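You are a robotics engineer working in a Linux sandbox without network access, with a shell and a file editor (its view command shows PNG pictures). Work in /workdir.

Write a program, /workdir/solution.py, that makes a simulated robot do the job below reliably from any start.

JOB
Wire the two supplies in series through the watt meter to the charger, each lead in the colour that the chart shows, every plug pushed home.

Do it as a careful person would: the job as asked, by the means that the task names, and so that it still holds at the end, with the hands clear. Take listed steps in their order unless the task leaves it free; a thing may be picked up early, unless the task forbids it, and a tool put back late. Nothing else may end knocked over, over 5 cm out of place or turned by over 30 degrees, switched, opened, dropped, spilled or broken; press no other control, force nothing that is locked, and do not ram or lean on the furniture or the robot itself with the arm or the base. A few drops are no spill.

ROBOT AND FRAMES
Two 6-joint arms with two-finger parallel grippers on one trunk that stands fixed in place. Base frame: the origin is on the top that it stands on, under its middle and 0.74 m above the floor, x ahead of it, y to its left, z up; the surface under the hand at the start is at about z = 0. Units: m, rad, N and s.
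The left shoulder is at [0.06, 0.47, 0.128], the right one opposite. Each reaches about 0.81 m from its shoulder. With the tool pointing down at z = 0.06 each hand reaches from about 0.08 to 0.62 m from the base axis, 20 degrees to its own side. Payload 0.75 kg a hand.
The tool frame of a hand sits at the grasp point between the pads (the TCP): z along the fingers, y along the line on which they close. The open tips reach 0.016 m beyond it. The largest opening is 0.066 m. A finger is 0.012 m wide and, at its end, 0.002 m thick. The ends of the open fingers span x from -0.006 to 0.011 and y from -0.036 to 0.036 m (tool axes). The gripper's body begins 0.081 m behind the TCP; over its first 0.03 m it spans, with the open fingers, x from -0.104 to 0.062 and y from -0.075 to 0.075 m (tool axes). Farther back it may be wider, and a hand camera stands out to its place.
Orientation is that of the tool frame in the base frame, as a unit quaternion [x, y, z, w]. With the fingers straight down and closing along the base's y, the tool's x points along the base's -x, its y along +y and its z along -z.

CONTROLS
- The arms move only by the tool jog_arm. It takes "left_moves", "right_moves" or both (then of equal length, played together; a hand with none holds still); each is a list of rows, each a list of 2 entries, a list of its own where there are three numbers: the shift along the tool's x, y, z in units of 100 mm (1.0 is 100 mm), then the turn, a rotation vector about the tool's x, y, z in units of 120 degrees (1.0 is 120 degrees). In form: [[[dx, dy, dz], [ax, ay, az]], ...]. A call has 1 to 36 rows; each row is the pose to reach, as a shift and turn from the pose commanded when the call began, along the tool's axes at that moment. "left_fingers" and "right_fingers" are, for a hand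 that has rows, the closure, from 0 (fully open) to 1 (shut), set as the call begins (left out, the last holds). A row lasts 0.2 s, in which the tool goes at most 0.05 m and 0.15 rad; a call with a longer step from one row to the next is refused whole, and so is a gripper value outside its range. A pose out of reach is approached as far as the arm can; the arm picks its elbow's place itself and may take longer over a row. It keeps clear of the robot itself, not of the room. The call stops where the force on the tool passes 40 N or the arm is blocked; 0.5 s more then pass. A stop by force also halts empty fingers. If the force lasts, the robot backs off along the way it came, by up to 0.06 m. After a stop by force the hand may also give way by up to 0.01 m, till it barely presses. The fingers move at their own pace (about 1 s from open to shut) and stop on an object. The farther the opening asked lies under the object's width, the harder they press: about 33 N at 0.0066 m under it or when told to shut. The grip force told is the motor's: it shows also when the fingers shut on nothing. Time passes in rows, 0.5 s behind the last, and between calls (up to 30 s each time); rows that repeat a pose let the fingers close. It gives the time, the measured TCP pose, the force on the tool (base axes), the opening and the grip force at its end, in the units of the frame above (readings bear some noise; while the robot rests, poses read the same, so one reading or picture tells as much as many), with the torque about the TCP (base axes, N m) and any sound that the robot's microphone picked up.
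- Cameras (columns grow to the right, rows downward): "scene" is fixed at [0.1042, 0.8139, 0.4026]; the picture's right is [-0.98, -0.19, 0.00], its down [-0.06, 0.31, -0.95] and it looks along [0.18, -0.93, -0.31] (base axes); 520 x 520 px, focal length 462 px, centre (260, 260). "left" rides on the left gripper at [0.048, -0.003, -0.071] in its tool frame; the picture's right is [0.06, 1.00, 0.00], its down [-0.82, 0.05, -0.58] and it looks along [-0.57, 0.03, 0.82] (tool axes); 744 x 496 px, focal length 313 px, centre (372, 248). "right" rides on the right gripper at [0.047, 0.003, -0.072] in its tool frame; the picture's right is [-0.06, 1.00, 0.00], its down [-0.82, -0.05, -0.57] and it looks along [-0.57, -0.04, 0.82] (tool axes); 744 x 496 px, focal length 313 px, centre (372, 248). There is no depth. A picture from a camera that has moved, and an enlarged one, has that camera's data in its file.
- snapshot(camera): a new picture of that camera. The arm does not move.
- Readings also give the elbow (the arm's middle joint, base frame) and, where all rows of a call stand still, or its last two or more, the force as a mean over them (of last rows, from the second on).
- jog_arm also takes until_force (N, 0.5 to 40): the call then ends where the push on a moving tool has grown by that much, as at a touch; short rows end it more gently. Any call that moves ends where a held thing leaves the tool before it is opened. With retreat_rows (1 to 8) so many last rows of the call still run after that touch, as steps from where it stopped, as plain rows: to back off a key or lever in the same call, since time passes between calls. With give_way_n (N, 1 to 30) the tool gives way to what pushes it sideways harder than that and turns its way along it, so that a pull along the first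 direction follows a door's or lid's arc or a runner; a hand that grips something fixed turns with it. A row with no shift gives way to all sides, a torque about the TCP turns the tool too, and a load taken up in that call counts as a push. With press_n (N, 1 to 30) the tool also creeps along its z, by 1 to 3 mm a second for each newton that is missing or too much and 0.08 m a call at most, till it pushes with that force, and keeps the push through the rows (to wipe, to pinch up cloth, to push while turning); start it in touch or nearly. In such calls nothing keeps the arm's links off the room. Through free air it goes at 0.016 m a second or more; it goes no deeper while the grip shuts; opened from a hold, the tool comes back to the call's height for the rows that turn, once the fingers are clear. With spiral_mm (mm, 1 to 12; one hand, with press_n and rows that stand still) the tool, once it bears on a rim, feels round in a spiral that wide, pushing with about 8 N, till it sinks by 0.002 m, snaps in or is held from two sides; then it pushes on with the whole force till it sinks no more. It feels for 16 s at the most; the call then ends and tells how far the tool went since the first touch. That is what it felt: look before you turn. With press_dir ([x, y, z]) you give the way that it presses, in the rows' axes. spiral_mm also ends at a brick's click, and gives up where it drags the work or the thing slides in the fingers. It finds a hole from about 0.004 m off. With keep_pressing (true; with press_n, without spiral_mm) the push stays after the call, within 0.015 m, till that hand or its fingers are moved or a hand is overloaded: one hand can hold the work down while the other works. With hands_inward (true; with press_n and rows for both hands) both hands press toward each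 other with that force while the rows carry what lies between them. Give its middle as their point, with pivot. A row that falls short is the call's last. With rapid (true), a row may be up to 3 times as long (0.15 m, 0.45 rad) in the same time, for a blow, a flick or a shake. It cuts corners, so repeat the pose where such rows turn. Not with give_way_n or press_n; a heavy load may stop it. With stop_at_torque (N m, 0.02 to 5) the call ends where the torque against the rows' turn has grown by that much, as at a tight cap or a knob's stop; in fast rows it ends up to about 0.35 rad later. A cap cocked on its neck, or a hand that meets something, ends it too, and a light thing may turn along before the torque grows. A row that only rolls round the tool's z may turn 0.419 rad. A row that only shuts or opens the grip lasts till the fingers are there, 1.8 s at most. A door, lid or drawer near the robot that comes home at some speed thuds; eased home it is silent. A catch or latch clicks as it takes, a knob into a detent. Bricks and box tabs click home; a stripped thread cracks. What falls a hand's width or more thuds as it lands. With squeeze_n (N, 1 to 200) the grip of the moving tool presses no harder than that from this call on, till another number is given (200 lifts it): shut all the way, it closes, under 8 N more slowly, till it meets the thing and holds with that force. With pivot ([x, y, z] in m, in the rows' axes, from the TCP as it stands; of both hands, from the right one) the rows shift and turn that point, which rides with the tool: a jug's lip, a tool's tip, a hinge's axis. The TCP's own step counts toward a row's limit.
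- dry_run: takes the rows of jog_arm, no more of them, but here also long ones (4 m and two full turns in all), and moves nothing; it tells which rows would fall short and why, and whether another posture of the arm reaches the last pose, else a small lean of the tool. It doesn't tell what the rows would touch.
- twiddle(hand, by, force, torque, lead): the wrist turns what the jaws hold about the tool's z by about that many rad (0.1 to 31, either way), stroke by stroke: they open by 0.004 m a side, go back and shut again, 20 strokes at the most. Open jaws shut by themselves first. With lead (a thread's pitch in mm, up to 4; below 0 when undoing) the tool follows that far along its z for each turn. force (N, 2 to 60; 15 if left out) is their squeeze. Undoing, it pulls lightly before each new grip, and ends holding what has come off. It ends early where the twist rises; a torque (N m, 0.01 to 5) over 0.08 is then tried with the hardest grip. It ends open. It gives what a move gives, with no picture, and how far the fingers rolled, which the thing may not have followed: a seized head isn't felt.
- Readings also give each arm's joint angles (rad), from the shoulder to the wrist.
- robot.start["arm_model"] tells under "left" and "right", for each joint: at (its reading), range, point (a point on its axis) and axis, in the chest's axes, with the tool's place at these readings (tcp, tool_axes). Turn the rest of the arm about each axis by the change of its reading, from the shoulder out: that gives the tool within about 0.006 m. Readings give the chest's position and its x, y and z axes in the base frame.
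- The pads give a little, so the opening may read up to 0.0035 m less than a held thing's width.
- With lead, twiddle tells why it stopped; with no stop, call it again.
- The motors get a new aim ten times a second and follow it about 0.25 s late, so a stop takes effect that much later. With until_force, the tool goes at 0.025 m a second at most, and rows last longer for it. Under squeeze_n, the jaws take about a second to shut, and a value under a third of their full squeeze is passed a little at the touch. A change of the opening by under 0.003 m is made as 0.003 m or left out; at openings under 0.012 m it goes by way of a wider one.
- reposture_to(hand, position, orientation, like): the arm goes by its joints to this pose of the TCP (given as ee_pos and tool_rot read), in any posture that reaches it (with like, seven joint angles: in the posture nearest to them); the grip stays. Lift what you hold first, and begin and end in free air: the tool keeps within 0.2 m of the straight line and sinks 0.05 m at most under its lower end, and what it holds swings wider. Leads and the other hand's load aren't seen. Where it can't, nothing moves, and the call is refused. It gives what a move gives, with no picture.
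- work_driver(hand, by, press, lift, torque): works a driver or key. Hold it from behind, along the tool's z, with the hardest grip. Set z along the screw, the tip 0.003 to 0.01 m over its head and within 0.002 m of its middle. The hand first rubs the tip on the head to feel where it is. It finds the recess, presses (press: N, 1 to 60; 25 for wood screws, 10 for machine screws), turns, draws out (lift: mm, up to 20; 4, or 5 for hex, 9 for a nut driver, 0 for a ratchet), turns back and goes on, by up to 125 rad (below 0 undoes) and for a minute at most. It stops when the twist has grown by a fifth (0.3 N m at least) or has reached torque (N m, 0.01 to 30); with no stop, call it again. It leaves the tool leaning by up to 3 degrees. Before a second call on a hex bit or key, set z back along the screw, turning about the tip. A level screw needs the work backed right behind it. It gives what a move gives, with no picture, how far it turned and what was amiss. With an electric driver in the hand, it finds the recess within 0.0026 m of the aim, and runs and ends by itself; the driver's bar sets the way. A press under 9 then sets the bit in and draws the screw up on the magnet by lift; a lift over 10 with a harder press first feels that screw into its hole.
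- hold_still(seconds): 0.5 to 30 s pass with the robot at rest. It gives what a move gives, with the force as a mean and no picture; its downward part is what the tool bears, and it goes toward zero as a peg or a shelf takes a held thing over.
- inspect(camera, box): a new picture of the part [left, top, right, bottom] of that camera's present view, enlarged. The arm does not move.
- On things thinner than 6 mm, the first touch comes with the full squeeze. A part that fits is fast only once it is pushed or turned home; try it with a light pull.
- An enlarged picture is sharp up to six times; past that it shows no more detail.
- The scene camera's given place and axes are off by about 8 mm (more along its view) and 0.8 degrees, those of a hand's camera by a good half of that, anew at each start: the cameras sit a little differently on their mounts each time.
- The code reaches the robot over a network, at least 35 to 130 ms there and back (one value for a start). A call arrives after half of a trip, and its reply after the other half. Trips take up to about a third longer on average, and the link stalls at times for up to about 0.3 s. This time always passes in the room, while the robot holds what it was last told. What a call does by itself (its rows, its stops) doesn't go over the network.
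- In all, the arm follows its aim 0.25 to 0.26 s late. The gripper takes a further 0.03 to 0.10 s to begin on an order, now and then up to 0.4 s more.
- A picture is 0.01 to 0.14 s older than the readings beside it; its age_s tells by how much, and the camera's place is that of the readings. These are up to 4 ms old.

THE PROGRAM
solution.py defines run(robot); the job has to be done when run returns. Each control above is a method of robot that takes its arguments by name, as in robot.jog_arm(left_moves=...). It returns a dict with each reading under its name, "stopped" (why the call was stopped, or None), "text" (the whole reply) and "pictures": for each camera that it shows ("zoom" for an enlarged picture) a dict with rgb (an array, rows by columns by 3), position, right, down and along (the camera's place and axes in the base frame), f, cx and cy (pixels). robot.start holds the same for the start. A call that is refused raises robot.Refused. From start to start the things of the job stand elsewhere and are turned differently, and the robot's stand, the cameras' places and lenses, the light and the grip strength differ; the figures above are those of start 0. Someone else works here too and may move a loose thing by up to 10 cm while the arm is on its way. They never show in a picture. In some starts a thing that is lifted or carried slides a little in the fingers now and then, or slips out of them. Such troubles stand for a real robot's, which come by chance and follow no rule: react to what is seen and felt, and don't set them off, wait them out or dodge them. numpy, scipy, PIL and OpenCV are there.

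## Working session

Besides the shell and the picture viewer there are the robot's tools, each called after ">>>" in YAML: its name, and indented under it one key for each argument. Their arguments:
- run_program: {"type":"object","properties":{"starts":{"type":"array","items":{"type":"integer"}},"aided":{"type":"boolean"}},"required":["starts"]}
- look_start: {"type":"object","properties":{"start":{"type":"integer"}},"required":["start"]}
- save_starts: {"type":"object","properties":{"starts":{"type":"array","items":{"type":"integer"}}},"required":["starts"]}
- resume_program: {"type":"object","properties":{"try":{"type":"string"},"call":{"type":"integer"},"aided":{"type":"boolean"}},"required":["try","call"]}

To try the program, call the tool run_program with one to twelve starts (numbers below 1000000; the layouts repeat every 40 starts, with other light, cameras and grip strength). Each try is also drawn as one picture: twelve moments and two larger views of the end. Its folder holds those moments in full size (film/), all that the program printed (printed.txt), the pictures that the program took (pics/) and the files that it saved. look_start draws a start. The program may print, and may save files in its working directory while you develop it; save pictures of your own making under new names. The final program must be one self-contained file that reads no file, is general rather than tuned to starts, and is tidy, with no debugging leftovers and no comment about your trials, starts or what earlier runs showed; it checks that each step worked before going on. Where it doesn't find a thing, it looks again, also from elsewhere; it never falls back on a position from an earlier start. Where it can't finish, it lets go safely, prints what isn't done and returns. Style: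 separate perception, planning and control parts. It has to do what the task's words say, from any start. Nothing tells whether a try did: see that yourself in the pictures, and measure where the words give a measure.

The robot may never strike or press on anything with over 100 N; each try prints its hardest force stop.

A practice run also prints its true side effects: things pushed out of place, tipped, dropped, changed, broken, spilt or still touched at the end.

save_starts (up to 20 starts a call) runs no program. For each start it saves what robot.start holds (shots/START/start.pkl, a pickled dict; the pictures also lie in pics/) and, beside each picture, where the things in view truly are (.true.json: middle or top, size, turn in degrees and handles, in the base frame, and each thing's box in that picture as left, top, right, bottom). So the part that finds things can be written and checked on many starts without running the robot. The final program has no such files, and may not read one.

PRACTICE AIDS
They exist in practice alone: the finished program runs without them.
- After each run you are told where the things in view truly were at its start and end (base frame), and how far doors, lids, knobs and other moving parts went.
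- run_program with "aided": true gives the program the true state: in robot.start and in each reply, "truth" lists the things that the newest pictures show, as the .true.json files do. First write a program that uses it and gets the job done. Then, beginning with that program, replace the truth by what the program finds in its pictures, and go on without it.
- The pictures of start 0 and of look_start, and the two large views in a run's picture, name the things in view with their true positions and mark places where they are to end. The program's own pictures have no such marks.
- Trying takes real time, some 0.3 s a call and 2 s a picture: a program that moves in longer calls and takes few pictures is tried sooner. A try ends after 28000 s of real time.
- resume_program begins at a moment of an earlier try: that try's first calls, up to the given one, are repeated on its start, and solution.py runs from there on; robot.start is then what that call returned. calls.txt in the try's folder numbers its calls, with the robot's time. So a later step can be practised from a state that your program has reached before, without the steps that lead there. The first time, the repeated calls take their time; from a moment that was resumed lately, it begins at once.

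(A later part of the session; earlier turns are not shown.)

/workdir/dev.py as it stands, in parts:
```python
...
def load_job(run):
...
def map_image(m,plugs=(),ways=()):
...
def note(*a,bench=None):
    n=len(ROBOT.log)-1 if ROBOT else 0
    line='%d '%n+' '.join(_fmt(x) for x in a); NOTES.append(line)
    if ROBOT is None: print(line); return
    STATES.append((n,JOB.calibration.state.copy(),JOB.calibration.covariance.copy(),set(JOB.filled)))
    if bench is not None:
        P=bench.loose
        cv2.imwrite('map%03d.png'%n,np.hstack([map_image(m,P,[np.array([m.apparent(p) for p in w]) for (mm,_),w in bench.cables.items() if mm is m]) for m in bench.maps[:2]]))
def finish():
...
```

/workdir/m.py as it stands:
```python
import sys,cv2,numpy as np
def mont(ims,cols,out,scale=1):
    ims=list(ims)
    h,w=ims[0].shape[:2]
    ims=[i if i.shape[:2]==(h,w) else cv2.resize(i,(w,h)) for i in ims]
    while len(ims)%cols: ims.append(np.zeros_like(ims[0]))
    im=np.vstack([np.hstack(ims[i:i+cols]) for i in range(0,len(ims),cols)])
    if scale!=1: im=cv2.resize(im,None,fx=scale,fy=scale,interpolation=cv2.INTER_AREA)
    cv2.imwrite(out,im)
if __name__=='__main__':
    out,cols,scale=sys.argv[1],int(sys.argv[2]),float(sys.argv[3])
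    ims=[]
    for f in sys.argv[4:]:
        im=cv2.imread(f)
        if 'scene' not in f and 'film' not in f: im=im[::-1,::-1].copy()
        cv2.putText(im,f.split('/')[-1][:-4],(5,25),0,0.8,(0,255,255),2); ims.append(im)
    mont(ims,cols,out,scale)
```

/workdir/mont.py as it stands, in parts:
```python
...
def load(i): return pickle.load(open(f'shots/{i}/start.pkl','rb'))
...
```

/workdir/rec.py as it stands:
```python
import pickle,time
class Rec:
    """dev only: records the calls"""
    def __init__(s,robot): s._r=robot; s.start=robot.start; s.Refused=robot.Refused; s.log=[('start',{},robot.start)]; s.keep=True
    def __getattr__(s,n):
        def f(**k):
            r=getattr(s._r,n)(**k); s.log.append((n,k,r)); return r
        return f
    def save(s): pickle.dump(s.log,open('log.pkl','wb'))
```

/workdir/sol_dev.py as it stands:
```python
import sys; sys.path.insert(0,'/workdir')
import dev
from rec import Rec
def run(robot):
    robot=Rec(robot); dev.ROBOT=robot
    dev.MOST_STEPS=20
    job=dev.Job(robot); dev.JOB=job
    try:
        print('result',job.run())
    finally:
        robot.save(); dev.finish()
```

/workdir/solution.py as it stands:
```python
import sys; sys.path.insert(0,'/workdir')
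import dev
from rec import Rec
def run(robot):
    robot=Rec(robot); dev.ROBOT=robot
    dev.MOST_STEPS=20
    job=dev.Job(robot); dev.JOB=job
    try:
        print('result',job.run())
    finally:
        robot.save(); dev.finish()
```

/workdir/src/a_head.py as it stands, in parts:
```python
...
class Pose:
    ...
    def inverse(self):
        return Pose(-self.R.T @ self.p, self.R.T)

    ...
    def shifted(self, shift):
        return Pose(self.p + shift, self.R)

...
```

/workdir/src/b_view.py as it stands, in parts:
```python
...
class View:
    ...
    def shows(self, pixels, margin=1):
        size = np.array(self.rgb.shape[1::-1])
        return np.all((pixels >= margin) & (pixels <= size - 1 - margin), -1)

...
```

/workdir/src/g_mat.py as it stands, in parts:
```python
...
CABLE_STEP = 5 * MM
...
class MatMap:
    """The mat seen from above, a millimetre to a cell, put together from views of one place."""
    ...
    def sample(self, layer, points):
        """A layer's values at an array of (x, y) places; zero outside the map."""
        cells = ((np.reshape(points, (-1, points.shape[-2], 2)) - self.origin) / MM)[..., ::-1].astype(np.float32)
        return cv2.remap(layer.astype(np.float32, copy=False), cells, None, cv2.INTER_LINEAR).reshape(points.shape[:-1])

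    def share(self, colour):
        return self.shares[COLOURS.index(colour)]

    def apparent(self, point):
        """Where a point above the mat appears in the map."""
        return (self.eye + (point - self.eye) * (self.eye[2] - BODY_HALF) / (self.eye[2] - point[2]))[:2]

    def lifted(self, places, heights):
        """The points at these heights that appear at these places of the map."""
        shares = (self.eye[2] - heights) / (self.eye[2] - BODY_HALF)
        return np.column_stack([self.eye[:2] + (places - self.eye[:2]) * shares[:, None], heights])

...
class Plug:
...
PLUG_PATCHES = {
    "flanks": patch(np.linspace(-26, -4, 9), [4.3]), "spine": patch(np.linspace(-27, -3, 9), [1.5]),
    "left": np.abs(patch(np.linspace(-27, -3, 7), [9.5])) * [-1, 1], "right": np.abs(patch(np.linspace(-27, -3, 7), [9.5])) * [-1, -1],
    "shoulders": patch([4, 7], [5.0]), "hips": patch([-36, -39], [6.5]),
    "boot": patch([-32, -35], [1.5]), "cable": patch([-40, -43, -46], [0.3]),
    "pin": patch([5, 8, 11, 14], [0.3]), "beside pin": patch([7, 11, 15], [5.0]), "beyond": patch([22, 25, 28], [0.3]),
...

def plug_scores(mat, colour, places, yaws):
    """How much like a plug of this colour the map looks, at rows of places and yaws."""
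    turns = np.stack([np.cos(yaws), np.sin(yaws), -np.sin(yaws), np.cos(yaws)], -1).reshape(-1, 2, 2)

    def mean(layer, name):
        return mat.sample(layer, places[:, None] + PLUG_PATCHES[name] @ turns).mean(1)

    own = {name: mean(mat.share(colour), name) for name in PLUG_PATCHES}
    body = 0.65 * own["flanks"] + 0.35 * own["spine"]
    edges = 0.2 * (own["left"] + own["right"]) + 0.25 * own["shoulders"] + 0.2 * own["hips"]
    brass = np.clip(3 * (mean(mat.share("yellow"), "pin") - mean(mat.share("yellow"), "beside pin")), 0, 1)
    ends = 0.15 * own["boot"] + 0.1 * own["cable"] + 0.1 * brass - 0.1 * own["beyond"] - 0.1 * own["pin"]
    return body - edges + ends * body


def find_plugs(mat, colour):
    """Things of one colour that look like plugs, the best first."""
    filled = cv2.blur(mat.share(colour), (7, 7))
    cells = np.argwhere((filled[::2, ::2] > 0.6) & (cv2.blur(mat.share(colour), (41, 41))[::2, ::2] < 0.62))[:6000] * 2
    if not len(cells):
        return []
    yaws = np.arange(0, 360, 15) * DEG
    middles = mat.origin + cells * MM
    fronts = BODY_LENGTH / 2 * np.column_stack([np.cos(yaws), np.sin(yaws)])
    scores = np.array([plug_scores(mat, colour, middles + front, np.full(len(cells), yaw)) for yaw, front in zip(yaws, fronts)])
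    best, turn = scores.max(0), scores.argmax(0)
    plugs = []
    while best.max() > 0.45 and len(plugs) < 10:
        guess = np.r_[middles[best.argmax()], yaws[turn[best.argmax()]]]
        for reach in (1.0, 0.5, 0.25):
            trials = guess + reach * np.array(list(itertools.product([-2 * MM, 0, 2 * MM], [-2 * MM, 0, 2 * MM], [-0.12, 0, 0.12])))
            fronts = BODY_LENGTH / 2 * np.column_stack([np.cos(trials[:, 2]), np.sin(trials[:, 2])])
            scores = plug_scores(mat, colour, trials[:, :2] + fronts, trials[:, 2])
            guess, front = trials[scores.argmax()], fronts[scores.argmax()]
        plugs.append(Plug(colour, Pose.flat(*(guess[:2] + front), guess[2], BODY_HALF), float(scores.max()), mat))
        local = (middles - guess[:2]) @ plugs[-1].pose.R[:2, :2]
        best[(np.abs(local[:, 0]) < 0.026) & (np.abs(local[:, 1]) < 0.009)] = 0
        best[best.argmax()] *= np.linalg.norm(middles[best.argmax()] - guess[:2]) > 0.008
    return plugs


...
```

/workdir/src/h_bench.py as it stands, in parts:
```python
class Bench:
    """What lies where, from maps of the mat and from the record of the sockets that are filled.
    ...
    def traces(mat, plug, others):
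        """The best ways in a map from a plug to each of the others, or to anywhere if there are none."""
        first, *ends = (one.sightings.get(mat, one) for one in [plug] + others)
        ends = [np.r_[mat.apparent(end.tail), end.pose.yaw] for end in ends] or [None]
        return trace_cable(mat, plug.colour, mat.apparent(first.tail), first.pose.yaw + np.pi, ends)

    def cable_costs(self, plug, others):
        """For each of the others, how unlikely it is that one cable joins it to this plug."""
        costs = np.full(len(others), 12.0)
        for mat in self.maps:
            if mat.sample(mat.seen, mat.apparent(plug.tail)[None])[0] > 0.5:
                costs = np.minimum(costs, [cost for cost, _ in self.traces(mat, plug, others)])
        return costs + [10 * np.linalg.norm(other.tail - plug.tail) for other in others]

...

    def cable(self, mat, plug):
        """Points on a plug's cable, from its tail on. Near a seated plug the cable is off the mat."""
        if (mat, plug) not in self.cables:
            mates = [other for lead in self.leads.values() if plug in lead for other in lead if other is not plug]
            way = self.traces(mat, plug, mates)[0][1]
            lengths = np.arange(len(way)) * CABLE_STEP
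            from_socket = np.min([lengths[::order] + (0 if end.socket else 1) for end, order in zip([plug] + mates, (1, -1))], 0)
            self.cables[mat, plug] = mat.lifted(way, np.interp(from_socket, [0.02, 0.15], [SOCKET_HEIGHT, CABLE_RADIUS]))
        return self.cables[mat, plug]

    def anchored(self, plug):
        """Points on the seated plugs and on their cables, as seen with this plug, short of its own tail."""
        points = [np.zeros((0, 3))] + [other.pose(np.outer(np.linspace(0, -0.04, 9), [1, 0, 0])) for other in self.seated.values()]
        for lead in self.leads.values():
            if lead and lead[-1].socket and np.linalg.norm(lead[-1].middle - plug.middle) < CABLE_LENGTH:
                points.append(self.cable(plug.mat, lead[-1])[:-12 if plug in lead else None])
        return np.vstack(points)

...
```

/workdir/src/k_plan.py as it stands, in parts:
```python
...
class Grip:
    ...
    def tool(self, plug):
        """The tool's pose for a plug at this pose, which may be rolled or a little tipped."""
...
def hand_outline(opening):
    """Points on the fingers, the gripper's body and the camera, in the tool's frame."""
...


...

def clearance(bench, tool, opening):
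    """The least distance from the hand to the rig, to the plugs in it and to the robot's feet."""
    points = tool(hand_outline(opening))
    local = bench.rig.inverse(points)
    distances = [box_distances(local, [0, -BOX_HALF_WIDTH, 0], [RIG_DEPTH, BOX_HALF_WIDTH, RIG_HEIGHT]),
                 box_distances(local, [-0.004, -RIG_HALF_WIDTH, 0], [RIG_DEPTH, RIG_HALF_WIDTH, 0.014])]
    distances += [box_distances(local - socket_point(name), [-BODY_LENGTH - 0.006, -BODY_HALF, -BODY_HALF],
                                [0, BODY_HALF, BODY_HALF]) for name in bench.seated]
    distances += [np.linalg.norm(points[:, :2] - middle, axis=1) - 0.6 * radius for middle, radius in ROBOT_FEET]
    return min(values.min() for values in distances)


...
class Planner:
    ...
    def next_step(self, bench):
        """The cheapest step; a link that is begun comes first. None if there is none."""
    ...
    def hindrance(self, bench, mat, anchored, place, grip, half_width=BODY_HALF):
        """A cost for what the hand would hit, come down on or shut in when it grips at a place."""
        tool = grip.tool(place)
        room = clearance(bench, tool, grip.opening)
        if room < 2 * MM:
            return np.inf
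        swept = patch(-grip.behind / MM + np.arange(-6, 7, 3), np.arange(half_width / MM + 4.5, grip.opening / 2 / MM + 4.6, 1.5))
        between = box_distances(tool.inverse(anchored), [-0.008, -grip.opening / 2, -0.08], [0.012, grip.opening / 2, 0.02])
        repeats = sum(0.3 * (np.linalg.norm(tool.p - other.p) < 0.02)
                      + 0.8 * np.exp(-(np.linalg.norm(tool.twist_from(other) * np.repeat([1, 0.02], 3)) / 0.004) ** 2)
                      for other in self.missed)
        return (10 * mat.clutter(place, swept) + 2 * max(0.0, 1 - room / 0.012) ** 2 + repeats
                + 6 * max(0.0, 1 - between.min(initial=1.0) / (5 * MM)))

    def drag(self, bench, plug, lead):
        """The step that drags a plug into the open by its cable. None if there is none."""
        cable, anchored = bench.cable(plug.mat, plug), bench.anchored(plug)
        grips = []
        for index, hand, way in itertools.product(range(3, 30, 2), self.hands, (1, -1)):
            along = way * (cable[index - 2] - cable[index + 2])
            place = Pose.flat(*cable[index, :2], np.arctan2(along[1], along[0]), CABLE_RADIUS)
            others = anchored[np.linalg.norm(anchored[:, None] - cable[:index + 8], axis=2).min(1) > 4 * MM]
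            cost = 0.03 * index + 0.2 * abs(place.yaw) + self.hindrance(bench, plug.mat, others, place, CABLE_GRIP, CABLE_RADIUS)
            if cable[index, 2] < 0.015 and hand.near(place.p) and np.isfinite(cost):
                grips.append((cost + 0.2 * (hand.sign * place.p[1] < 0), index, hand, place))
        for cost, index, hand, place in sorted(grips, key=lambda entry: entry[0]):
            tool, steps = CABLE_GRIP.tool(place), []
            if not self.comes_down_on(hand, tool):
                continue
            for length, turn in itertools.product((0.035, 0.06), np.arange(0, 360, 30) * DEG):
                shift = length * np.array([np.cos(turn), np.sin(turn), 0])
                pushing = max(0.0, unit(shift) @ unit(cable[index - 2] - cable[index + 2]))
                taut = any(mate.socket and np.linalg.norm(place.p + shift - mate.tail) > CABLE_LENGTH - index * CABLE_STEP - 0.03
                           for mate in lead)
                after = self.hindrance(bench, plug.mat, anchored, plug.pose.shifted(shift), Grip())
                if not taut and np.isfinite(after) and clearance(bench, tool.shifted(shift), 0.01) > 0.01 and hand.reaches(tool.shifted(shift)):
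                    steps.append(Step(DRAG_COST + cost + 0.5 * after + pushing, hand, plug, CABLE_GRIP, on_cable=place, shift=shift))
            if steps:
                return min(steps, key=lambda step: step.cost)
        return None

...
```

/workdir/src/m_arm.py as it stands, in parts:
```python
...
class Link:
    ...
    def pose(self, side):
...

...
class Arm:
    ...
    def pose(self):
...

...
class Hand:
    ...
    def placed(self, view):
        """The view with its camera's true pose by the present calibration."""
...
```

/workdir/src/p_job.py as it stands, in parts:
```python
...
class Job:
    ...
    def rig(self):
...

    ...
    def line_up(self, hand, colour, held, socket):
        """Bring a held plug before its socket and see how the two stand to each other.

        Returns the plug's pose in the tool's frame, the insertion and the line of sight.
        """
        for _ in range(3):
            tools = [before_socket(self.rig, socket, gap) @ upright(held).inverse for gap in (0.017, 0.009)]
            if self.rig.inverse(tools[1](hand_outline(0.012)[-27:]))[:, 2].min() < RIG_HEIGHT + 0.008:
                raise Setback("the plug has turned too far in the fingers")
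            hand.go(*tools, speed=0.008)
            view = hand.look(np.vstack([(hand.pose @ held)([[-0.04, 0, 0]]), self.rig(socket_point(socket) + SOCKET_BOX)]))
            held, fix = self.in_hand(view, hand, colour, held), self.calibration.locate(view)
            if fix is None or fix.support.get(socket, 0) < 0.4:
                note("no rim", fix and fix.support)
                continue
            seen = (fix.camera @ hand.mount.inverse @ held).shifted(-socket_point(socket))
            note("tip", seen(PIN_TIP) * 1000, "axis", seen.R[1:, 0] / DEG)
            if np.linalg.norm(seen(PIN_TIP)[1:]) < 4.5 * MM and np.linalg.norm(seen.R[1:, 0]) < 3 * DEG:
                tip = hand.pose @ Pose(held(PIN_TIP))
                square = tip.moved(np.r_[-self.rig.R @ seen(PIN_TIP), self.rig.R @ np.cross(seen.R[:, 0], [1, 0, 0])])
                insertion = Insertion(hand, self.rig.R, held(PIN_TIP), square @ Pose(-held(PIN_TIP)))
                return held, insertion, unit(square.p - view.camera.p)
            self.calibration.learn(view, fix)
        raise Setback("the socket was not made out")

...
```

View /workdir/tmp/a.png

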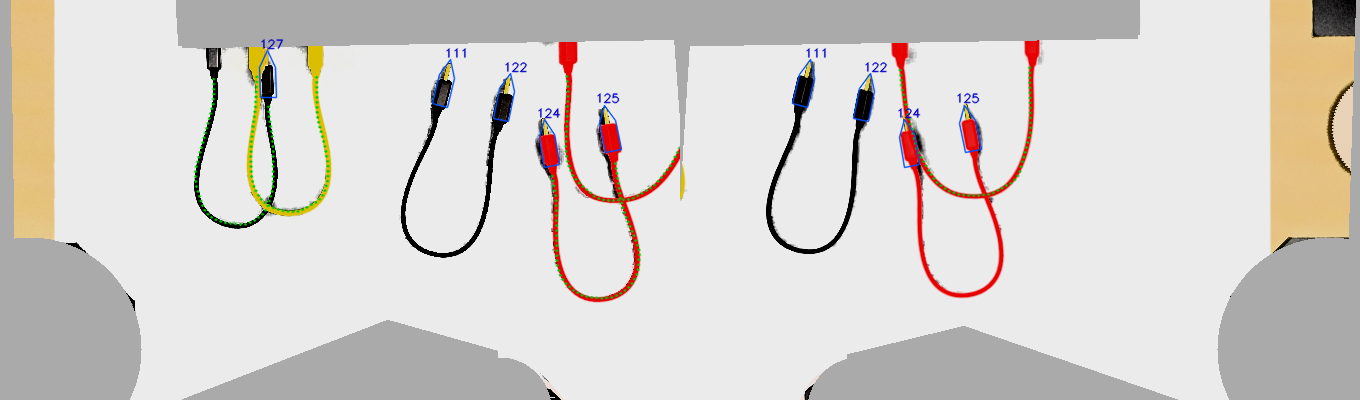

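```bash
cd /workdir && sed -i 's|6 \* max(0.0, 1 - between.min(initial=1.0) / (5 \* MM)))|6 * max(0.0, 1 - between.min(initial=1.0) / (8 * MM)))|' src/k_plan.py && cp sol_dev.py solution.py && python3 -c "import dev"
```

```text
(no output)
```

>>> run_program:
  starts: [49,53,67,45]
  aided: true

```text
start 49: the program ran to its end; ended at 1502 s after 802 calls; force stops 4, the hardest at 40 N; side effects: none; picture: runs/019_start49/film.png
truly, at the start (base frame, m): yellow lead middle [0.19, 0.097, 0.005]; yellow banana plug middle [0.283, 0.145, 0.007], turned -82.0 degrees; yellow banana plug middle [0.296, 0.088, 0.007], turned -78.0 degrees; black lead middle [0.189, 0.261, 0.003]; black banana plug middle [0.295, 0.266, 0.007], turned -104.0 degrees; black banana plug middle [0.28, 0.206, 0.007], turned -104.0 degrees; red lead middle [0.2, -0.14, 0.003]; red banana plug middle [0.301, -0.107, 0.007], turned -89.0 degrees; red banana plug middle [0.303, -0.169, 0.007], turned -89.0 degrees; black lead middle [0.207, 0.046, 0.003]; black banana plug middle [0.313, 0.038, 0.007], turned -111.0 degrees; black banana plug middle [0.29, -0.02, 0.007], turned -112.0 degrees; red lead middle [0.196, -0.262, 0.003]; red banana plug middle [0.299, -0.238, 0.007], turned -94.0 degrees; red banana plug middle [0.296, -0.299, 0.007], turned -94.0 degrees; charging rig middle [0.46, 0.034, 0.043], turned -90.0 degrees
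truly, at the end (base frame, m): yellow lead middle [0.19, 0.109, 0.003]; yellow banana plug middle [0.286, 0.145, 0.007], turned -84.0 degrees; yellow banana plug middle [0.295, 0.1, 0.007], turned -82.0 degrees; black lead middle [0.201, 0.237, 0.003]; black banana plug middle [0.306, 0.246, 0.007], turned -98.0 degrees; black banana plug middle [0.296, 0.195, 0.007], turned -99.0 degrees; red lead middle [0.215, -0.131, 0.005]; red banana plug middle [0.303, -0.113, 0.019], turned -92.0 degrees; red banana plug middle [0.308, -0.091, 0.007], turned -55.0 degrees; black lead middle [0.212, -0.032, 0.003]; black banana plug middle [0.303, 0.018, 0.007], turned -75.0 degrees; black banana plug middle [0.314, -0.022, 0.007], turned -70.0 degrees; red lead middle [0.202, -0.248, 0.003]; red banana plug middle [0.301, -0.232, 0.007], turned -97.0 degrees; red banana plug middle [0.303, -0.25, 0.007], turned -75.0 degrees
result False
filled 0 steps 20 retries 4 again 0 ['53 the plug has turned too far in ', '86 the plug has turned too far in ', '117 the plug has turned too far in', '152 the plug has turned too far in', '189 the plug has turned too far in', '222 the plug has turned too far in']

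start 53: the program crashed; ended at 304 s after 180 calls; force stops 0; side effects: none; picture: runs/019_start53/film.png
truly, at the start (base frame, m): yellow lead middle [0.159, 0.104, 0.005]; yellow banana plug middle [0.242, 0.172, 0.007], turned -66.0 degrees; yellow banana plug middle [0.264, 0.114, 0.007], turned -69.0 degrees; black lead middle [0.155, 0.237, 0.003]; black banana plug middle [0.229, 0.313, 0.007], turned -61.0 degrees; black banana plug middle [0.259, 0.259, 0.007], turned -61.0 degrees; red lead middle [0.165, -0.095, 0.003]; red banana plug middle [0.26, -0.047, 0.007], turned -80.0 degrees; red banana plug middle [0.271, -0.108, 0.007], turned -80.0 degrees; black lead middle [0.209, 0.053, 0.003]; black banana plug middle [0.315, 0.059, 0.007], turned -104.0 degrees; black banana plug middle [0.301, -0.002, 0.007], turned -102.0 degrees; red lead middle [0.146, -0.26, 0.003]; red banana plug middle [0.243, -0.215, 0.007], turned -82.0 degrees; red banana plug middle [0.251, -0.276, 0.007], turned -82.0 degrees; charging rig middle [0.452, 0.021, 0.043], turned -89.0 degrees
truly, at the end (base frame, m): yellow lead middle [0.227, 0.22, 0.016]; yellow banana plug middle [0.35, 0.242, 0.042], turned -89.0 degrees; yellow banana plug middle [0.282, 0.12, 0.007], turned -129.0 degrees; black lead middle [0.155, 0.237, 0.003]; black banana plug middle [0.229, 0.313, 0.007], turned -61.0 degrees; black banana plug middle [0.259, 0.259, 0.007], turned -61.0 degrees; red lead middle [0.165, -0.095, 0.003]; red banana plug middle [0.26, -0.047, 0.007], turned -80.0 degrees; red banana plug middle [0.271, -0.108, 0.007], turned -80.0 degrees; black lead middle [0.208, 0.046, 0.003]; black banana plug middle [0.315, 0.059, 0.007],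 turned -101.0 degrees; black banana plug middle [0.301, -0.002, 0.007], turned -101.0 degrees; red lead middle [0.149, -0.248, 0.003]; red banana plug middle [0.243, -0.215, 0.007], turned -85.0 degrees; red banana plug middle [0.252, -0.242, 0.007], turned -73.0 degrees
filled 1 steps 4 retries 0 again 0 ['57 the plug has turned too far in ', '93 the plug has turned too far in ', '163 the plug has turned too far in']
Traceback (most recent call last):
  File "solution.py", line 9, in run
    print('result',job.run())
                   ~~~~~~~^^
  File "/workdir/src/p_job.py", line 43, in run
    self.attempt(self.take_step)
    ~~~~~~~~~~~~^^^^^^^^^^^^^^^^
  File "/workdir/src/p_job.py", line 52, in attempt
    action(*arguments)
    ~~~~~~^^^^^^^^^^^^
  File "/workdir/src/p_job.py", line 115, in take_step
    step = self.planner.next_step(bench)
  File "/workdir/src/k_plan.py", line 121, in next_step
    options += filter(None, [self.drag(bench, plug, lead)])
                             ~~~~~~~~~^^^^^^^^^^^^^^^^^^^
  File "/workdir/src/k_plan.py", line 182, in drag
    along = way * (cable[index - 2] - cable[index + 2])
                                      ~~~~~^^^^^^^^^^^
IndexError: index 9 is out of bounds for axis 0 with size 8

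start 67: the program ran to its end; ended at 1525 s after 819 calls; force stops 2, the hardest at 40 N; side effects: none; picture: runs/019_start67/film.png
truly, at the start (base frame, m): yellow lead middle [0.133, 0.119, 0.003]; yellow banana plug middle [0.235, 0.147, 0.007], turned -91.0 degrees; yellow banana plug middle [0.234, 0.085, 0.007], turned -91.0 degrees; black lead middle [0.17, 0.268, 0.003]; black banana plug middle [0.26, 0.325, 0.007], turned -75.0 degrees; black banana plug middle [0.276, 0.265, 0.007], turned -75.0 degrees; red lead middle [0.17, -0.112, 0.003]; red banana plug middle [0.273, -0.085, 0.007], turned -92.0 degrees; red banana plug middle [0.271, -0.147, 0.007], turned -92.0 degrees; black lead middle [0.212, 0.015, 0.003]; black banana plug middle [0.316, 0.035, 0.007], turned -96.0 degrees; black banana plug middle [0.31, -0.026, 0.007], turned -96.0 degrees; red lead middle [0.14, -0.277, 0.003]; red banana plug middle [0.214, -0.2, 0.007], turned -61.0 degrees; red banana plug middle [0.244, -0.255, 0.007], turned -61.0 degrees; charging rig middle [0.459, 0.057, 0.043], turned -91.0 degrees
truly, at the end (base frame, m): yellow lead middle [0.133, 0.119, 0.003]; yellow banana plug middle [0.235, 0.147, 0.007], turned -92.0 degrees; yellow banana plug middle [0.234, 0.085, 0.007], turned -92.0 degrees; black lead middle [0.203, 0.211, 0.003]; black banana plug middle [0.267, 0.296, 0.007], turned -50.0 degrees; black banana plug middle [0.304, 0.247, 0.007], turned -56.0 degrees; red lead middle [0.269, 0.143, 0.027]; red banana plug middle [0.371, 0.191, 0.042], turned -92.0 degrees; red banana plug middle [0.367, 0.087, 0.042], turned -92.0 degrees; black lead middle [0.211, 0.027, 0.003]; black banana plug middle [0.317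, 0.049, 0.007], turned -92.0 degrees; black banana plug middle [0.307, -0.022, 0.007], turned -103.0 degrees; red lead middle [0.14, -0.277, 0.003]; red banana plug middle [0.214, -0.2, 0.007], turned -61.0 degrees; red banana plug middle [0.244, -0.255, 0.007], turned -61.0 degrees
result False
filled 2 steps 20 retries 3 again 0 ['55 the plug has turned too far in ', '88 the plug has turned too far in ', '121 the plug has turned too far in', '153 the plug has turned too far in', '185 the plug has turned too far in', '217 the plug has turned too far in']

start 45: the program crashed; ended at 878 s after 483 calls; force stops 0; side effects: none; picture: runs/019_start45/film.png
truly, at the start (base frame, m): yellow lead middle [0.204, 0.304, 0.006]; yellow banana plug middle [0.282, 0.236, 0.007], turned -148.0 degrees; yellow banana plug middle [0.239, 0.203, 0.007], turned -145.0 degrees; black lead middle [0.208, 0.308, 0.028]; black banana plug middle [0.278, 0.379, 0.007], turned -55.0 degrees; black banana plug middle [0.312, 0.317, 0.009], turned 6.0 degrees; red lead middle [0.176, -0.011, 0.003]; red banana plug middle [0.283, -0.003, 0.007], turned -103.0 degrees; red banana plug middle [0.268, -0.063, 0.007], turned -103.0 degrees; black lead middle [0.17, 0.083, 0.003]; black banana plug middle [0.263, 0.132, 0.007], turned -78.0 degrees; black banana plug middle [0.276, 0.072, 0.007], turned -79.0 degrees; red lead middle [0.319, -0.243, 0.003]; red banana plug middle [0.425, -0.227, 0.007], turned -98.0 degrees; red banana plug middle [0.416, -0.288, 0.007], turned -98.0 degrees; charging rig middle [0.451, 0.112, 0.043], turned -90.0 degrees
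truly, at the end (base frame, m): yellow lead middle [0.209, 0.302, 0.007]; yellow banana plug middle [0.291, 0.234, 0.007], turned -146.0 degrees; yellow banana plug middle [0.239, 0.201, 0.007], turned -144.0 degrees; black lead middle [0.203, 0.338, 0.009]; black banana plug middle [0.295, 0.363, 0.007], turned 121.0 degrees; black banana plug middle [0.301, 0.347, 0.022], turned 82.0 degrees; red lead middle [0.176, -0.011, 0.003]; red banana plug middle [0.283, -0.003, 0.007], turned -103.0 degrees; red banana plug middle [0.268, -0.063, 0.007], turned -103.0 degrees; black lead middle [0.194, 0.062, 0.005]; black banana plug middle [0.272, 0.13, 0.007], turned -66.0 degrees; black banana plug middle [0.3, 0.08, 0.007], turned -64.0 degrees; red lead middle [0.33, -0.239, 0.004]; red banana plug middle [0.424, -0.214, 0.007], turned -87.0 degrees; red banana plug middle [0.357, -0.155, 0.007], turned -3.0 degrees
filled 0 steps 13 retries 0 again 0 ['54 the plug has turned too far in ', '90 the plug has turned too far in ', '125 the plug has turned too far in', '160 the plug has turned too far in', '191 the lead snagged', '222 the plug has turned too far in']
Traceback (most recent call last):
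  File "solution.py", line 9, in run
    print('result',job.run())
                   ~~~~~~~^^
  File "/workdir/src/p_job.py", line 43, in run
    self.attempt(self.take_step)
    ~~~~~~~~~~~~^^^^^^^^^^^^^^^^
  File "/workdir/src/p_job.py", line 52, in attempt
    action(*arguments)
    ~~~~~~^^^^^^^^^^^^
  File "/workdir/src/p_job.py", line 115, in take_step
    step = self.planner.next_step(bench)
  File "/workdir/src/k_plan.py", line 121, in next_step
    options += filter(None, [self.drag(bench, plug, lead)])
                             ~~~~~~~~~^^^^^^^^^^^^^^^^^^^
  File "/workdir/src/k_plan.py", line 182, in drag
    along = way * (cable[index - 2] - cable[index + 2])
                                      ~~~~~^^^^^^^^^^^
IndexError: index 15 is out of bounds for axis 0 with size 15
```

```bash
cd /workdir && sed -n 1,45p runs/019_start49/notes.txt | cut -c1-170; grep -c . runs/019_start49/notes.txt; grep -n "SETBACK" runs/019_start49/notes.txt runs/019_start67/notes.txt runs/019_start45/notes.txt | grep -v "turned too far" | cut -c1-150
```

```text
7 left mount 4 [3.3 1.6 -2.8]
9 search 8.92 0.35
11 panel [0.8 0.7 2.0 0.0 0.4 0.2] [0.90 1.00 1.00 0.90 0.90 0.90 1.00 0.90 0.90 0.90]
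13 panel [-2.9 1.1 -5.7 0.7 -0.3 0.1] [0.90 0.70 0.90 1.00 1.00]
15 panel [-0.80 -0.20 -1.30 0.20 -0.20 -0.00] [0.90 0.40 1.00 1.00 0.20 1.00 0.70]
23 right mount 4 [-0.4 -0.4 -4.1]
25 panel [21.4 6.8 7.6 -0.6 0.7 -0.2] [0.90 0.90 0.90 0.90 0.80 0.90 0.90 0.90]
27 panel [2.8 1.0 6.1 -0.2 1.3 0.0] [1.00 0.90 0.90 0.90 0.90 0.90 0.90 0.90]
29 panel [-1.2 0.3 -1.7 -0.2 0.4 -0.2] [0.80 0.20 0.80 1.00 0.50]
31 panel [-0.20 0.30 0.50 0.10 0.60 -0.10] [0.90 1.00]
39 pairings black [5.3 28.4 28.4]
39 pairings red [26.6 4.7 26.6]
39 bench True b1.34 b1.30 b1.24 b1.18 r1.32 r1.31 r1.31 r1.30 y1.29 y1.24
39 STEP right black [287.0 -12.0] -22 charger - cost 0.54 [18, 15, 0, 0, 28]
41 close fits [[0.99, 1.0, 1.0], [0.96, 0.94, 1.0], [0.14, 0.0, 0.0], [0.12, 0.28, 0.0]]
41 plug at [0.1 -5.3 -0.2] [-2.2 0.6 0.2]
42 miss [-0.83 0.11 0.25]
43 close fits [[0.99, 1.0, 1.0]]
43 plug at [0.9 -5.3 -0.9] [-0.07 -0.47 0.21]
44 miss [-1.23 -0.52 1.07]
45 opening 0.0117
53 in hand [0.57, 0.0, 0.56]
53 held [-11.7 -0.3 16.6] -15.26
53 SETBACK the plug has turned too far in the fingers
63 panel [0.30 -0.10 -0.20 0.00 0.10 -0.00] [1.00 1.00 1.00 1.00]
63 gap charger - black ((0.11), (-2.5))
63 state charger - False None
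71 pairings black [4.4 28.7 28.7]
71 pairings red [26.6 4.7 26.6]
71 bench True b1.33 b1.32 b1.21 b1.20 r1.32 r1.31 r1.31 r1.30 y1.28 y1.27
71 STEP left black [279.5 204.5] -13 meter in - cost 0.76 [18, 15, 0, 0, 28]
73 close fits [[0.97, 1.0, 1.0], [0.97, 0.94, 0.98]]
73 plug at [-2.3 4.0 0.5] [2.1 0.5 -1.0]
74 miss [0.29 -1.05 -0.21]
75 close fits [[0.98, 1.0, 1.0]]
75 plug at [-1.5 4.1 -0.3] [-0.12 -0.55 -1.03]
76 miss [0.61 0.69 0.57]
77 opening 0.0117
86 in hand [0.71, 1.0, 0.59]
86 held [-11.8 0.2 16.1] -15.28
86 SETBACK the plug has turned too far in the fingers
97 panel [0.50 0.00 -0.40 0.10 0.10 -0.00] [1.00 0.90 0.90 1.00 0.90 1.00 0.90]
97 gap meter in - black ((0.2), (-3.1))
97 state meter in - False None
105 pairings black [4.4 28.6 28.6]
443
runs/019_start49/notes.txt:423:756 SETBACK the plug didn't go home
runs/019_start45/notes.txt:91:191 SETBACK the lead snagged
runs/019_start45/notes.txt:141:283 SETBACK the lead snagged
```

```bash
cd /workdir && python3 - <<'EOF'
import re
def sub(f,a,b,n=1):
    s=open(f).read(); assert s.count(a)>=1,(f,a); open(f,'w').write(s.replace(a,b) if n==0 else s.replace(a,b,n))
sub('src/k_plan.py','''def clearance(bench, tool, opening):
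    """The least distance from the hand to the rig, to the plugs in it and to the robot's feet."""
    points = tool(hand_outline(opening))
    local = bench.rig.inverse(points)''','''def clearance(rig, filled, tool, opening):
    """The least distance from the hand to the rig, to the plugs in it and to the robot's feet."""
    points = tool(hand_outline(opening))
    local = rig.inverse(points)''')
sub('src/k_plan.py','[0, BODY_HALF, BODY_HALF]) for name in bench.seated]','[0, BODY_HALF, BODY_HALF]) for name in filled]')
sub('src/k_plan.py','clearance(bench, tool','clearance(bench.rig, bench.seated, tool',0)
sub('src/p_job.py','''            if self.rig.inverse(tools[1](hand_outline(0.012)[-27:]))[:, 2].min() < RIG_HEIGHT + 0.008:''',
'''            if clearance(self.rig, (), tools[1].shifted(self.rig.R[:, 0] * (0.009 + PIN_LENGTH)), 0.012) < 1 * MM:''')
EOF
cat > tmp/p1.py <<'EOF'
import dev
from dev import *
job,b=bench_at('runs/019_start53',179)
EOF
cat >> dev.py <<'EOF'
def bench_at(run,n=None):
    job,vs,L=load_job(run); ST=pickle.load(open(run+'/states.pkl','rb')); st=[s for s in ST if n is None or s[0]<=n][-1]
    job.calibration.state=st[1]; H={h.side:h for h in job.hands}
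    V=[H[v.side].placed(v) for v in vs if v.n<=st[0]][-4:]
    maps=[MatMap(V[2*k:2*k+2],job.rig,[0.26,h.sign*0.16],[0.25,0.34]) for k,h in enumerate(job.hands)]
    return job,Bench(maps,job.rig,job.links,st[3],[])
EOF
tail -4 runs/019_start53/notes.txt | cut -c1-150; tail -4 runs/019_start45/notes.txt| cut -c1-150; ls runs/019_start53/map* runs/019_start45/map* | tr '\n' ' '; python3 - <<'EOF'
import cv2,glob,numpy as np
a=[cv2.imread(sorted(glob.glob('/workdir/runs/019_start%d/map*.png'%s))[-1])[60:440] for s in (53,45)]
cv2.imwrite('/workdir/tmp/a.png',np.vstack(a))
EOF
```

```text
172 state supply 2 - False None
180 pairings black [28.9 29.0 15.3]
180 pairings red [4.5 27.1 27.0]
180 bench True b1.30 b1.23 b1.12 b0.83 r1.28 r1.28 r1.25 r1.25 y1.28
475 state meter out + False None
483 pairings black [29.2 4.3 29.2]
483 pairings red [28.4 28.4 5.4]
483 bench True b1.09 b1.08 b1.07 b1.05 r1.30 r1.26 r1.24 r0.98 y1.29 y1.29
runs/019_start45/map039.png runs/019_start45/map073.png runs/019_start45/map111.png runs/019_start45/map143.png runs/019_start45/map181.png runs/019_start45/map205.png runs/019_start45/map243.png runs/019_start45/map273.png runs/019_start45/map297.png runs/019_start45/map331.png runs/019_start45/map363.png runs/019_start45/map397.png runs/019_start45/map427.png runs/019_start45/map483.png runs/019_start53/map039.png runs/019_start53/map079.png runs/019_start53/map111.png runs/019_start53/map150.png runs/019_start53/map180.png 
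```

View /workdir/tmp/a.png

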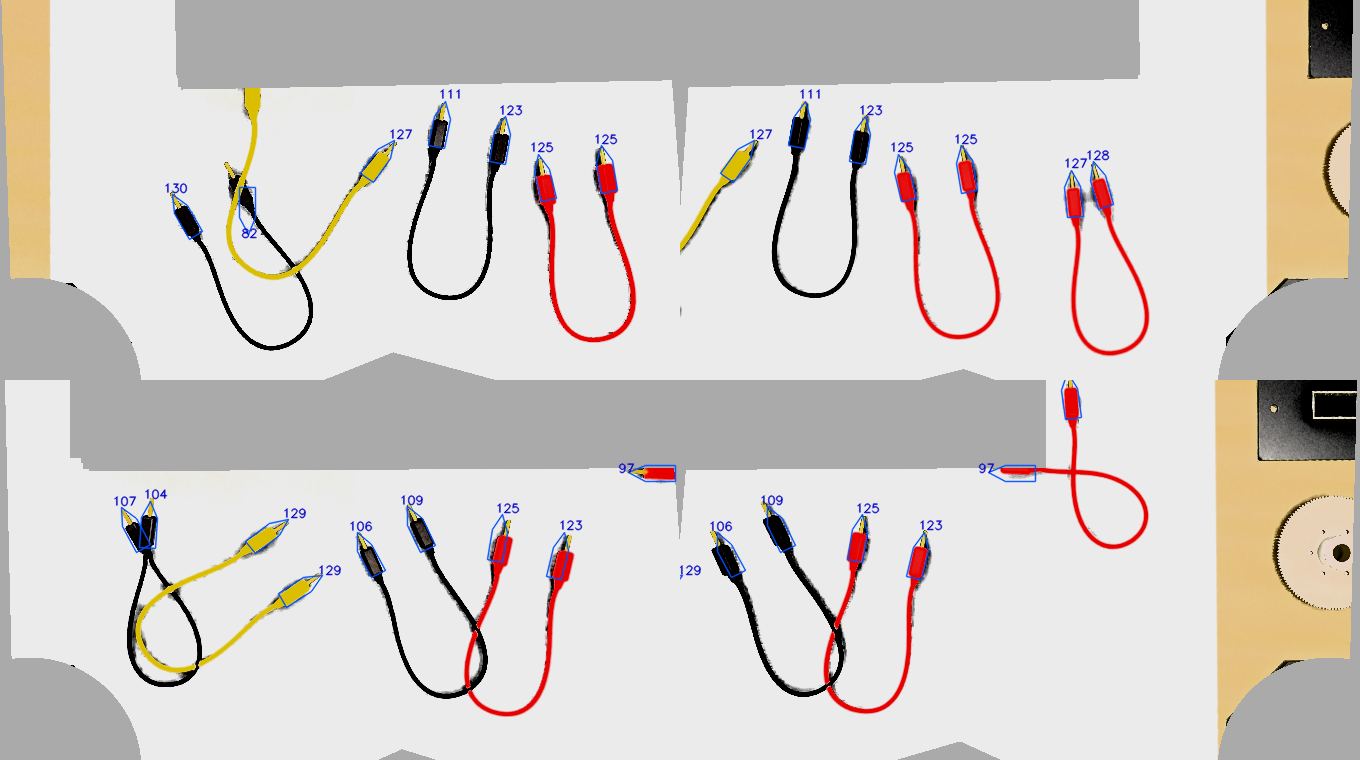

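```bash
cd /workdir && cat > ed.py <<'EOF'
def sub(f,a,b,n=1):
    f='/workdir/src/'+f if '/' not in f else f
    s=open(f).read(); assert s.count(a)>=1,(f,a); open(f,'w').write(s.replace(a,b) if n==0 else s.replace(a,b,n))
EOF
python3 - <<'EOF'
from ed import sub
sub('g_mat.py','''    def apparent(self, point):''','''    def bridged(self, colour):
        """A colour's share, continued under the cables of other colours that cross it."""
        own = self.share(colour)
        closed = cv2.morphologyEx(own, cv2.MORPH_CLOSE, cv2.getStructuringElement(cv2.MORPH_ELLIPSE, (11, 11)))
        return np.maximum(own, np.minimum(0.9 * closed, self.shares.sum(0)))

    def apparent(self, point):''')
sub('g_mat.py','''def plug_scores(mat, colour, places, yaws):
    """How much like a plug of this colour the map looks, at rows of places and yaws."""''','''def plug_scores(mat, layer, places, yaws):
    """How much like a plug a layer of the map looks, at rows of places and yaws."""''')
sub('g_mat.py','''    def mean(layer, name):
        return mat.sample(layer, places[:, None] + PLUG_PATCHES[name] @ turns).mean(1)

    own = {name: mean(mat.share(colour), name) for name in PLUG_PATCHES}''','''    def mean(values, name):
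        return mat.sample(values, places[:, None] + PLUG_PATCHES[name] @ turns).mean(1)

    own = {name: mean(layer, name) for name in PLUG_PATCHES}''')
sub('g_mat.py','''    filled = cv2.blur(mat.share(colour), (7, 7))
    cells = np.argwhere((filled[::2, ::2] > 0.6) & (cv2.blur(mat.share(colour), (41, 41))[::2, ::2] < 0.62))[:6000] * 2''','''    layer = mat.bridged(colour)
    cells = np.argwhere(((cv2.blur(layer, (7, 7)) > 0.6) & (cv2.blur(layer, (41, 41)) < 0.62))[::2, ::2])[:6000] * 2''')
sub('g_mat.py','plug_scores(mat, colour,','plug_scores(mat, layer,',0)
sub('h_bench.py','''        """The best ways in a map from a plug to each of the others, or to anywhere if there are none."""
        first, *ends = (one.sightings.get(mat, one) for one in [plug] + others)
        ends = [np.r_[mat.apparent(end.tail), end.pose.yaw] for end in ends] or [None]
''','''        """The best ways in a map from a plug to each of the others, and last to anywhere."""
        first, *ends = (one.sightings.get(mat, one) for one in [plug] + others)
        ends = [np.r_[mat.apparent(end.tail), end.pose.yaw] for end in ends] + [None]
''')
sub('h_bench.py','''            if mat.sample(mat.seen, mat.apparent(plug.tail)[None])[0] > 0.5:
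                costs = np.minimum(costs, [cost for cost, _ in self.traces(mat, plug, others)])''','''            if mat.shows(plug.tail):
                costs = np.minimum(costs, [cost for cost, _ in self.traces(mat, plug, others)[:-1]])''')
sub('g_mat.py','''    def lifted(self, places''','''    def shows(self, point):
        return self.sample(self.seen, self.apparent(point)[None])[0] > 0.5

    def lifted(self, places''')
sub('h_bench.py','''    def cable(self, mat, plug):
        """Points on a plug's cable, from its tail on. Near a seated plug the cable is off the mat."""
        if (mat, plug) not in self.cables:
            mates = [other for lead in self.leads.values() if plug in lead for other in lead if other is not plug]
            way = self.traces(mat, plug, mates)[0][1]
            lengths = np.arange(len(way)) * CABLE_STEP
            from_socket = np.min([lengths[::order] + (0 if end.socket else 1) for end, order in zip([plug] + mates, (1, -1))], 0)
            self.cables[mat, plug] = mat.lifted(way, np.interp(from_socket, [0.02, 0.15], [SOCKET_HEIGHT, CABLE_RADIUS]))
        return self.cables[mat, plug]
''','''    def cable_in(self, mat, plug):
        """How badly a map shows a plug's cable, and points on it. Near a seated plug it is off the mat."""
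        if (mat, plug) not in self.cables:
            mates = [other for lead in self.leads.values() if plug in lead for other in lead if other is not plug]
            *joined, (loose_cost, loose_way) = self.traces(mat, plug, mates)
            cost, way = min(joined + [(loose_cost + 6, loose_way)], key=lambda trace: trace[0])
            lengths = np.arange(len(way)) * CABLE_STEP
            from_socket = np.min([lengths[::order] + (0 if end.socket else 1)
                                  for end, order in zip([plug] + mates, (1, -1))], 0)
            heights = np.interp(from_socket, [0.02, 0.15], [SOCKET_HEIGHT, CABLE_RADIUS])
            self.cables[mat, plug] = cost, mat.lifted(way, heights)
        return self.cables[mat, plug]

    def cable(self, plug, preferred):
        """Points on a plug's cable from its tail on, by the preferred map unless another shows it better."""
        maps = [mat for mat in self.maps if mat.shows(plug.tail)] or [preferred]
        best = min(maps, key=lambda mat: self.cable_in(mat, plug)[0] - 2 * (mat is preferred))
        return self.cable_in(best, plug)[1]
''')
sub('h_bench.py','self.cable(plug.mat, lead[-1])','self.cable(lead[-1], plug.mat)')
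sub('k_plan.py','bench.cable(plug.mat, plug)','bench.cable(plug, plug.mat)')
sub('/workdir/dev.py','for (mm,_),w in bench.cables.items()','for (mm,_),(c,w) in bench.cables.items()')
EOF
cat > tmp/p1.py <<'EOF'
import dev
from dev import *
ims=[]
for run in ('runs/019_start53','runs/019_start45'):
    t=time.time(); job,b=bench_at(run); 
    s=job.planner.next_step(b); print(time.time()-t, s.cost,s.hand.side,s.plug.colour,s.plug.middle,s.socket,s.on_cable and s.on_cable.p,s.shift,[round(c,1) for c,w in b.cables.values()])
    ims.append(np.hstack([map_image(m,b.loose,[np.array([m.apparent(p) for p in w]) for (mm,_),(c,w) in b.cables.items() if mm is m]) for m in b.maps])[60:440])
cv2.imwrite('tmp/a.png',np.vstack(ims))
EOF
python3 - < tmp/p1.py; ls tmp/*.py | tr '\n' ' '; head -30 t9.py
```

```text
0 pairings black [29.0 29.0 4.9]
0 pairings red [4.5 27.0 27.0]
5.725409030914307 -3.9765313 left yellow [0.29 0.12 0.01] supply 2 - None None [np.float64(1.5), np.float64(2.1)]
0 pairings black [29.2 4.5 29.2]
0 pairings red [28.0 28.0 15.5]
7.611036539077759 0.2687155592554195 right black [0.3  0.08 0.01] charger - None None [np.float64(2.3), np.float64(2.4), np.float64(18.5), np.float64(18.8)]
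tmp/c1.py tmp/f1.py tmp/j2.py tmp/p1.py from dev import *
from scipy.optimize import least_squares
class R: pass
cal=pickle.load(open('tmp/cal.pkl','rb')); S=np.r_[[1000]*3,[1/DEG]*3]
def toolp(r,h): return Pose(r[h+'_ee_pos'],Rotation.from_quat(r[h+'_tool_rot']).as_matrix())
D=[]
for (run,h),obs in cal.items():
    L=pickle.load(open(run+'/log.pkl','rb')); r=R(); r.start=L[0][2]; ch=Arm(r,h).chain
    w=[v for v in views(run) if v.hand==h]; m=measure_mount(w,toolp(w[0].reading,h).inverse@w[0].read)
    D.append((run,h,ch,m,obs))
def noise(info,sp,sr):
    N=np.diag(np.r_[[sp]*3,[sr]*3])**2
    return np.linalg.cholesky(np.linalg.inv(np.linalg.inv(info+np.eye(6))+N)).T
def fit(d,use,sq,se,sg):
    run,h,ch,m,obs=d
    def pred(x,o):
        q=o[0]; tool,pts,axes=ch.links(q)
        lever=np.einsum('ij,ij->i',np.cross(tool.p-pts,[0,0,-1]),axes)
        return Pose(*o[5]).moved(np.r_[x[12:14],0,0,0,x[14]]).inverse@ch.forward(q+x[:6]+x[15]*lever)@Pose(x[6:9],rotation(x[9:12]))@m
    def res(x): return np.r_[np.concatenate([noise(obs[i][4],.0007,.15*DEG)@pred(x,obs[i]).twist_from(Pose(*obs[i][3])) for i in use]),x[:6]/sq,x[6:12]/se,x[12:15]/[.0007,.0007,.3*DEG],x[15]/sg]
    s=least_squares(res,np.zeros(16),x_scale=0.01); x=s.x
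    # tcp error at each view
    E=[ (pred(x,o)@m.inverse).twist_from(Pose(*o[3])@m.inverse)*S for o in obs]
    return x,2*s.cost,np.array(E)
for name,sq,se,sg in(('dq',1.5*DEG,np.r_[[.0005]*3,[.5*DEG]*3],1e-6),('dq+e',1.5*DEG,np.r_[[.003]*3,[1.5*DEG]*3],1e-6),('dq+sag',1.5*DEG,np.r_[[.0005]*3,[.5*DEG]*3],.03),('e',.01*DEG,np.r_[[.01]*3,[3*DEG]*3],1e-6)):
    F=[fit(d,range(5),sq,se,sg) for d in D]; G=[fit(d,[0,1],sq,se,sg) for d in D]
    print(name,'chi2',np.array([f[1] for f in F]).round(0),'\n  rms all',np.sqrt(np.mean(np.vstack([f[2][2:] for f in F])**2,0)),'pred from 2 far',np.sqrt(np.mean(np.vstack([f[2][2:] for f in G])**2,0)),np.mean(np.vstack([f[2][2:] for f in G]),0))
    if name in('dq+e','dq+sag'): X=np.array([f[0] for f in F]); print(np.c_[X[:,:6]/DEG,X[:,6:12]*S,X[:,15]/DEG].round(1))
```

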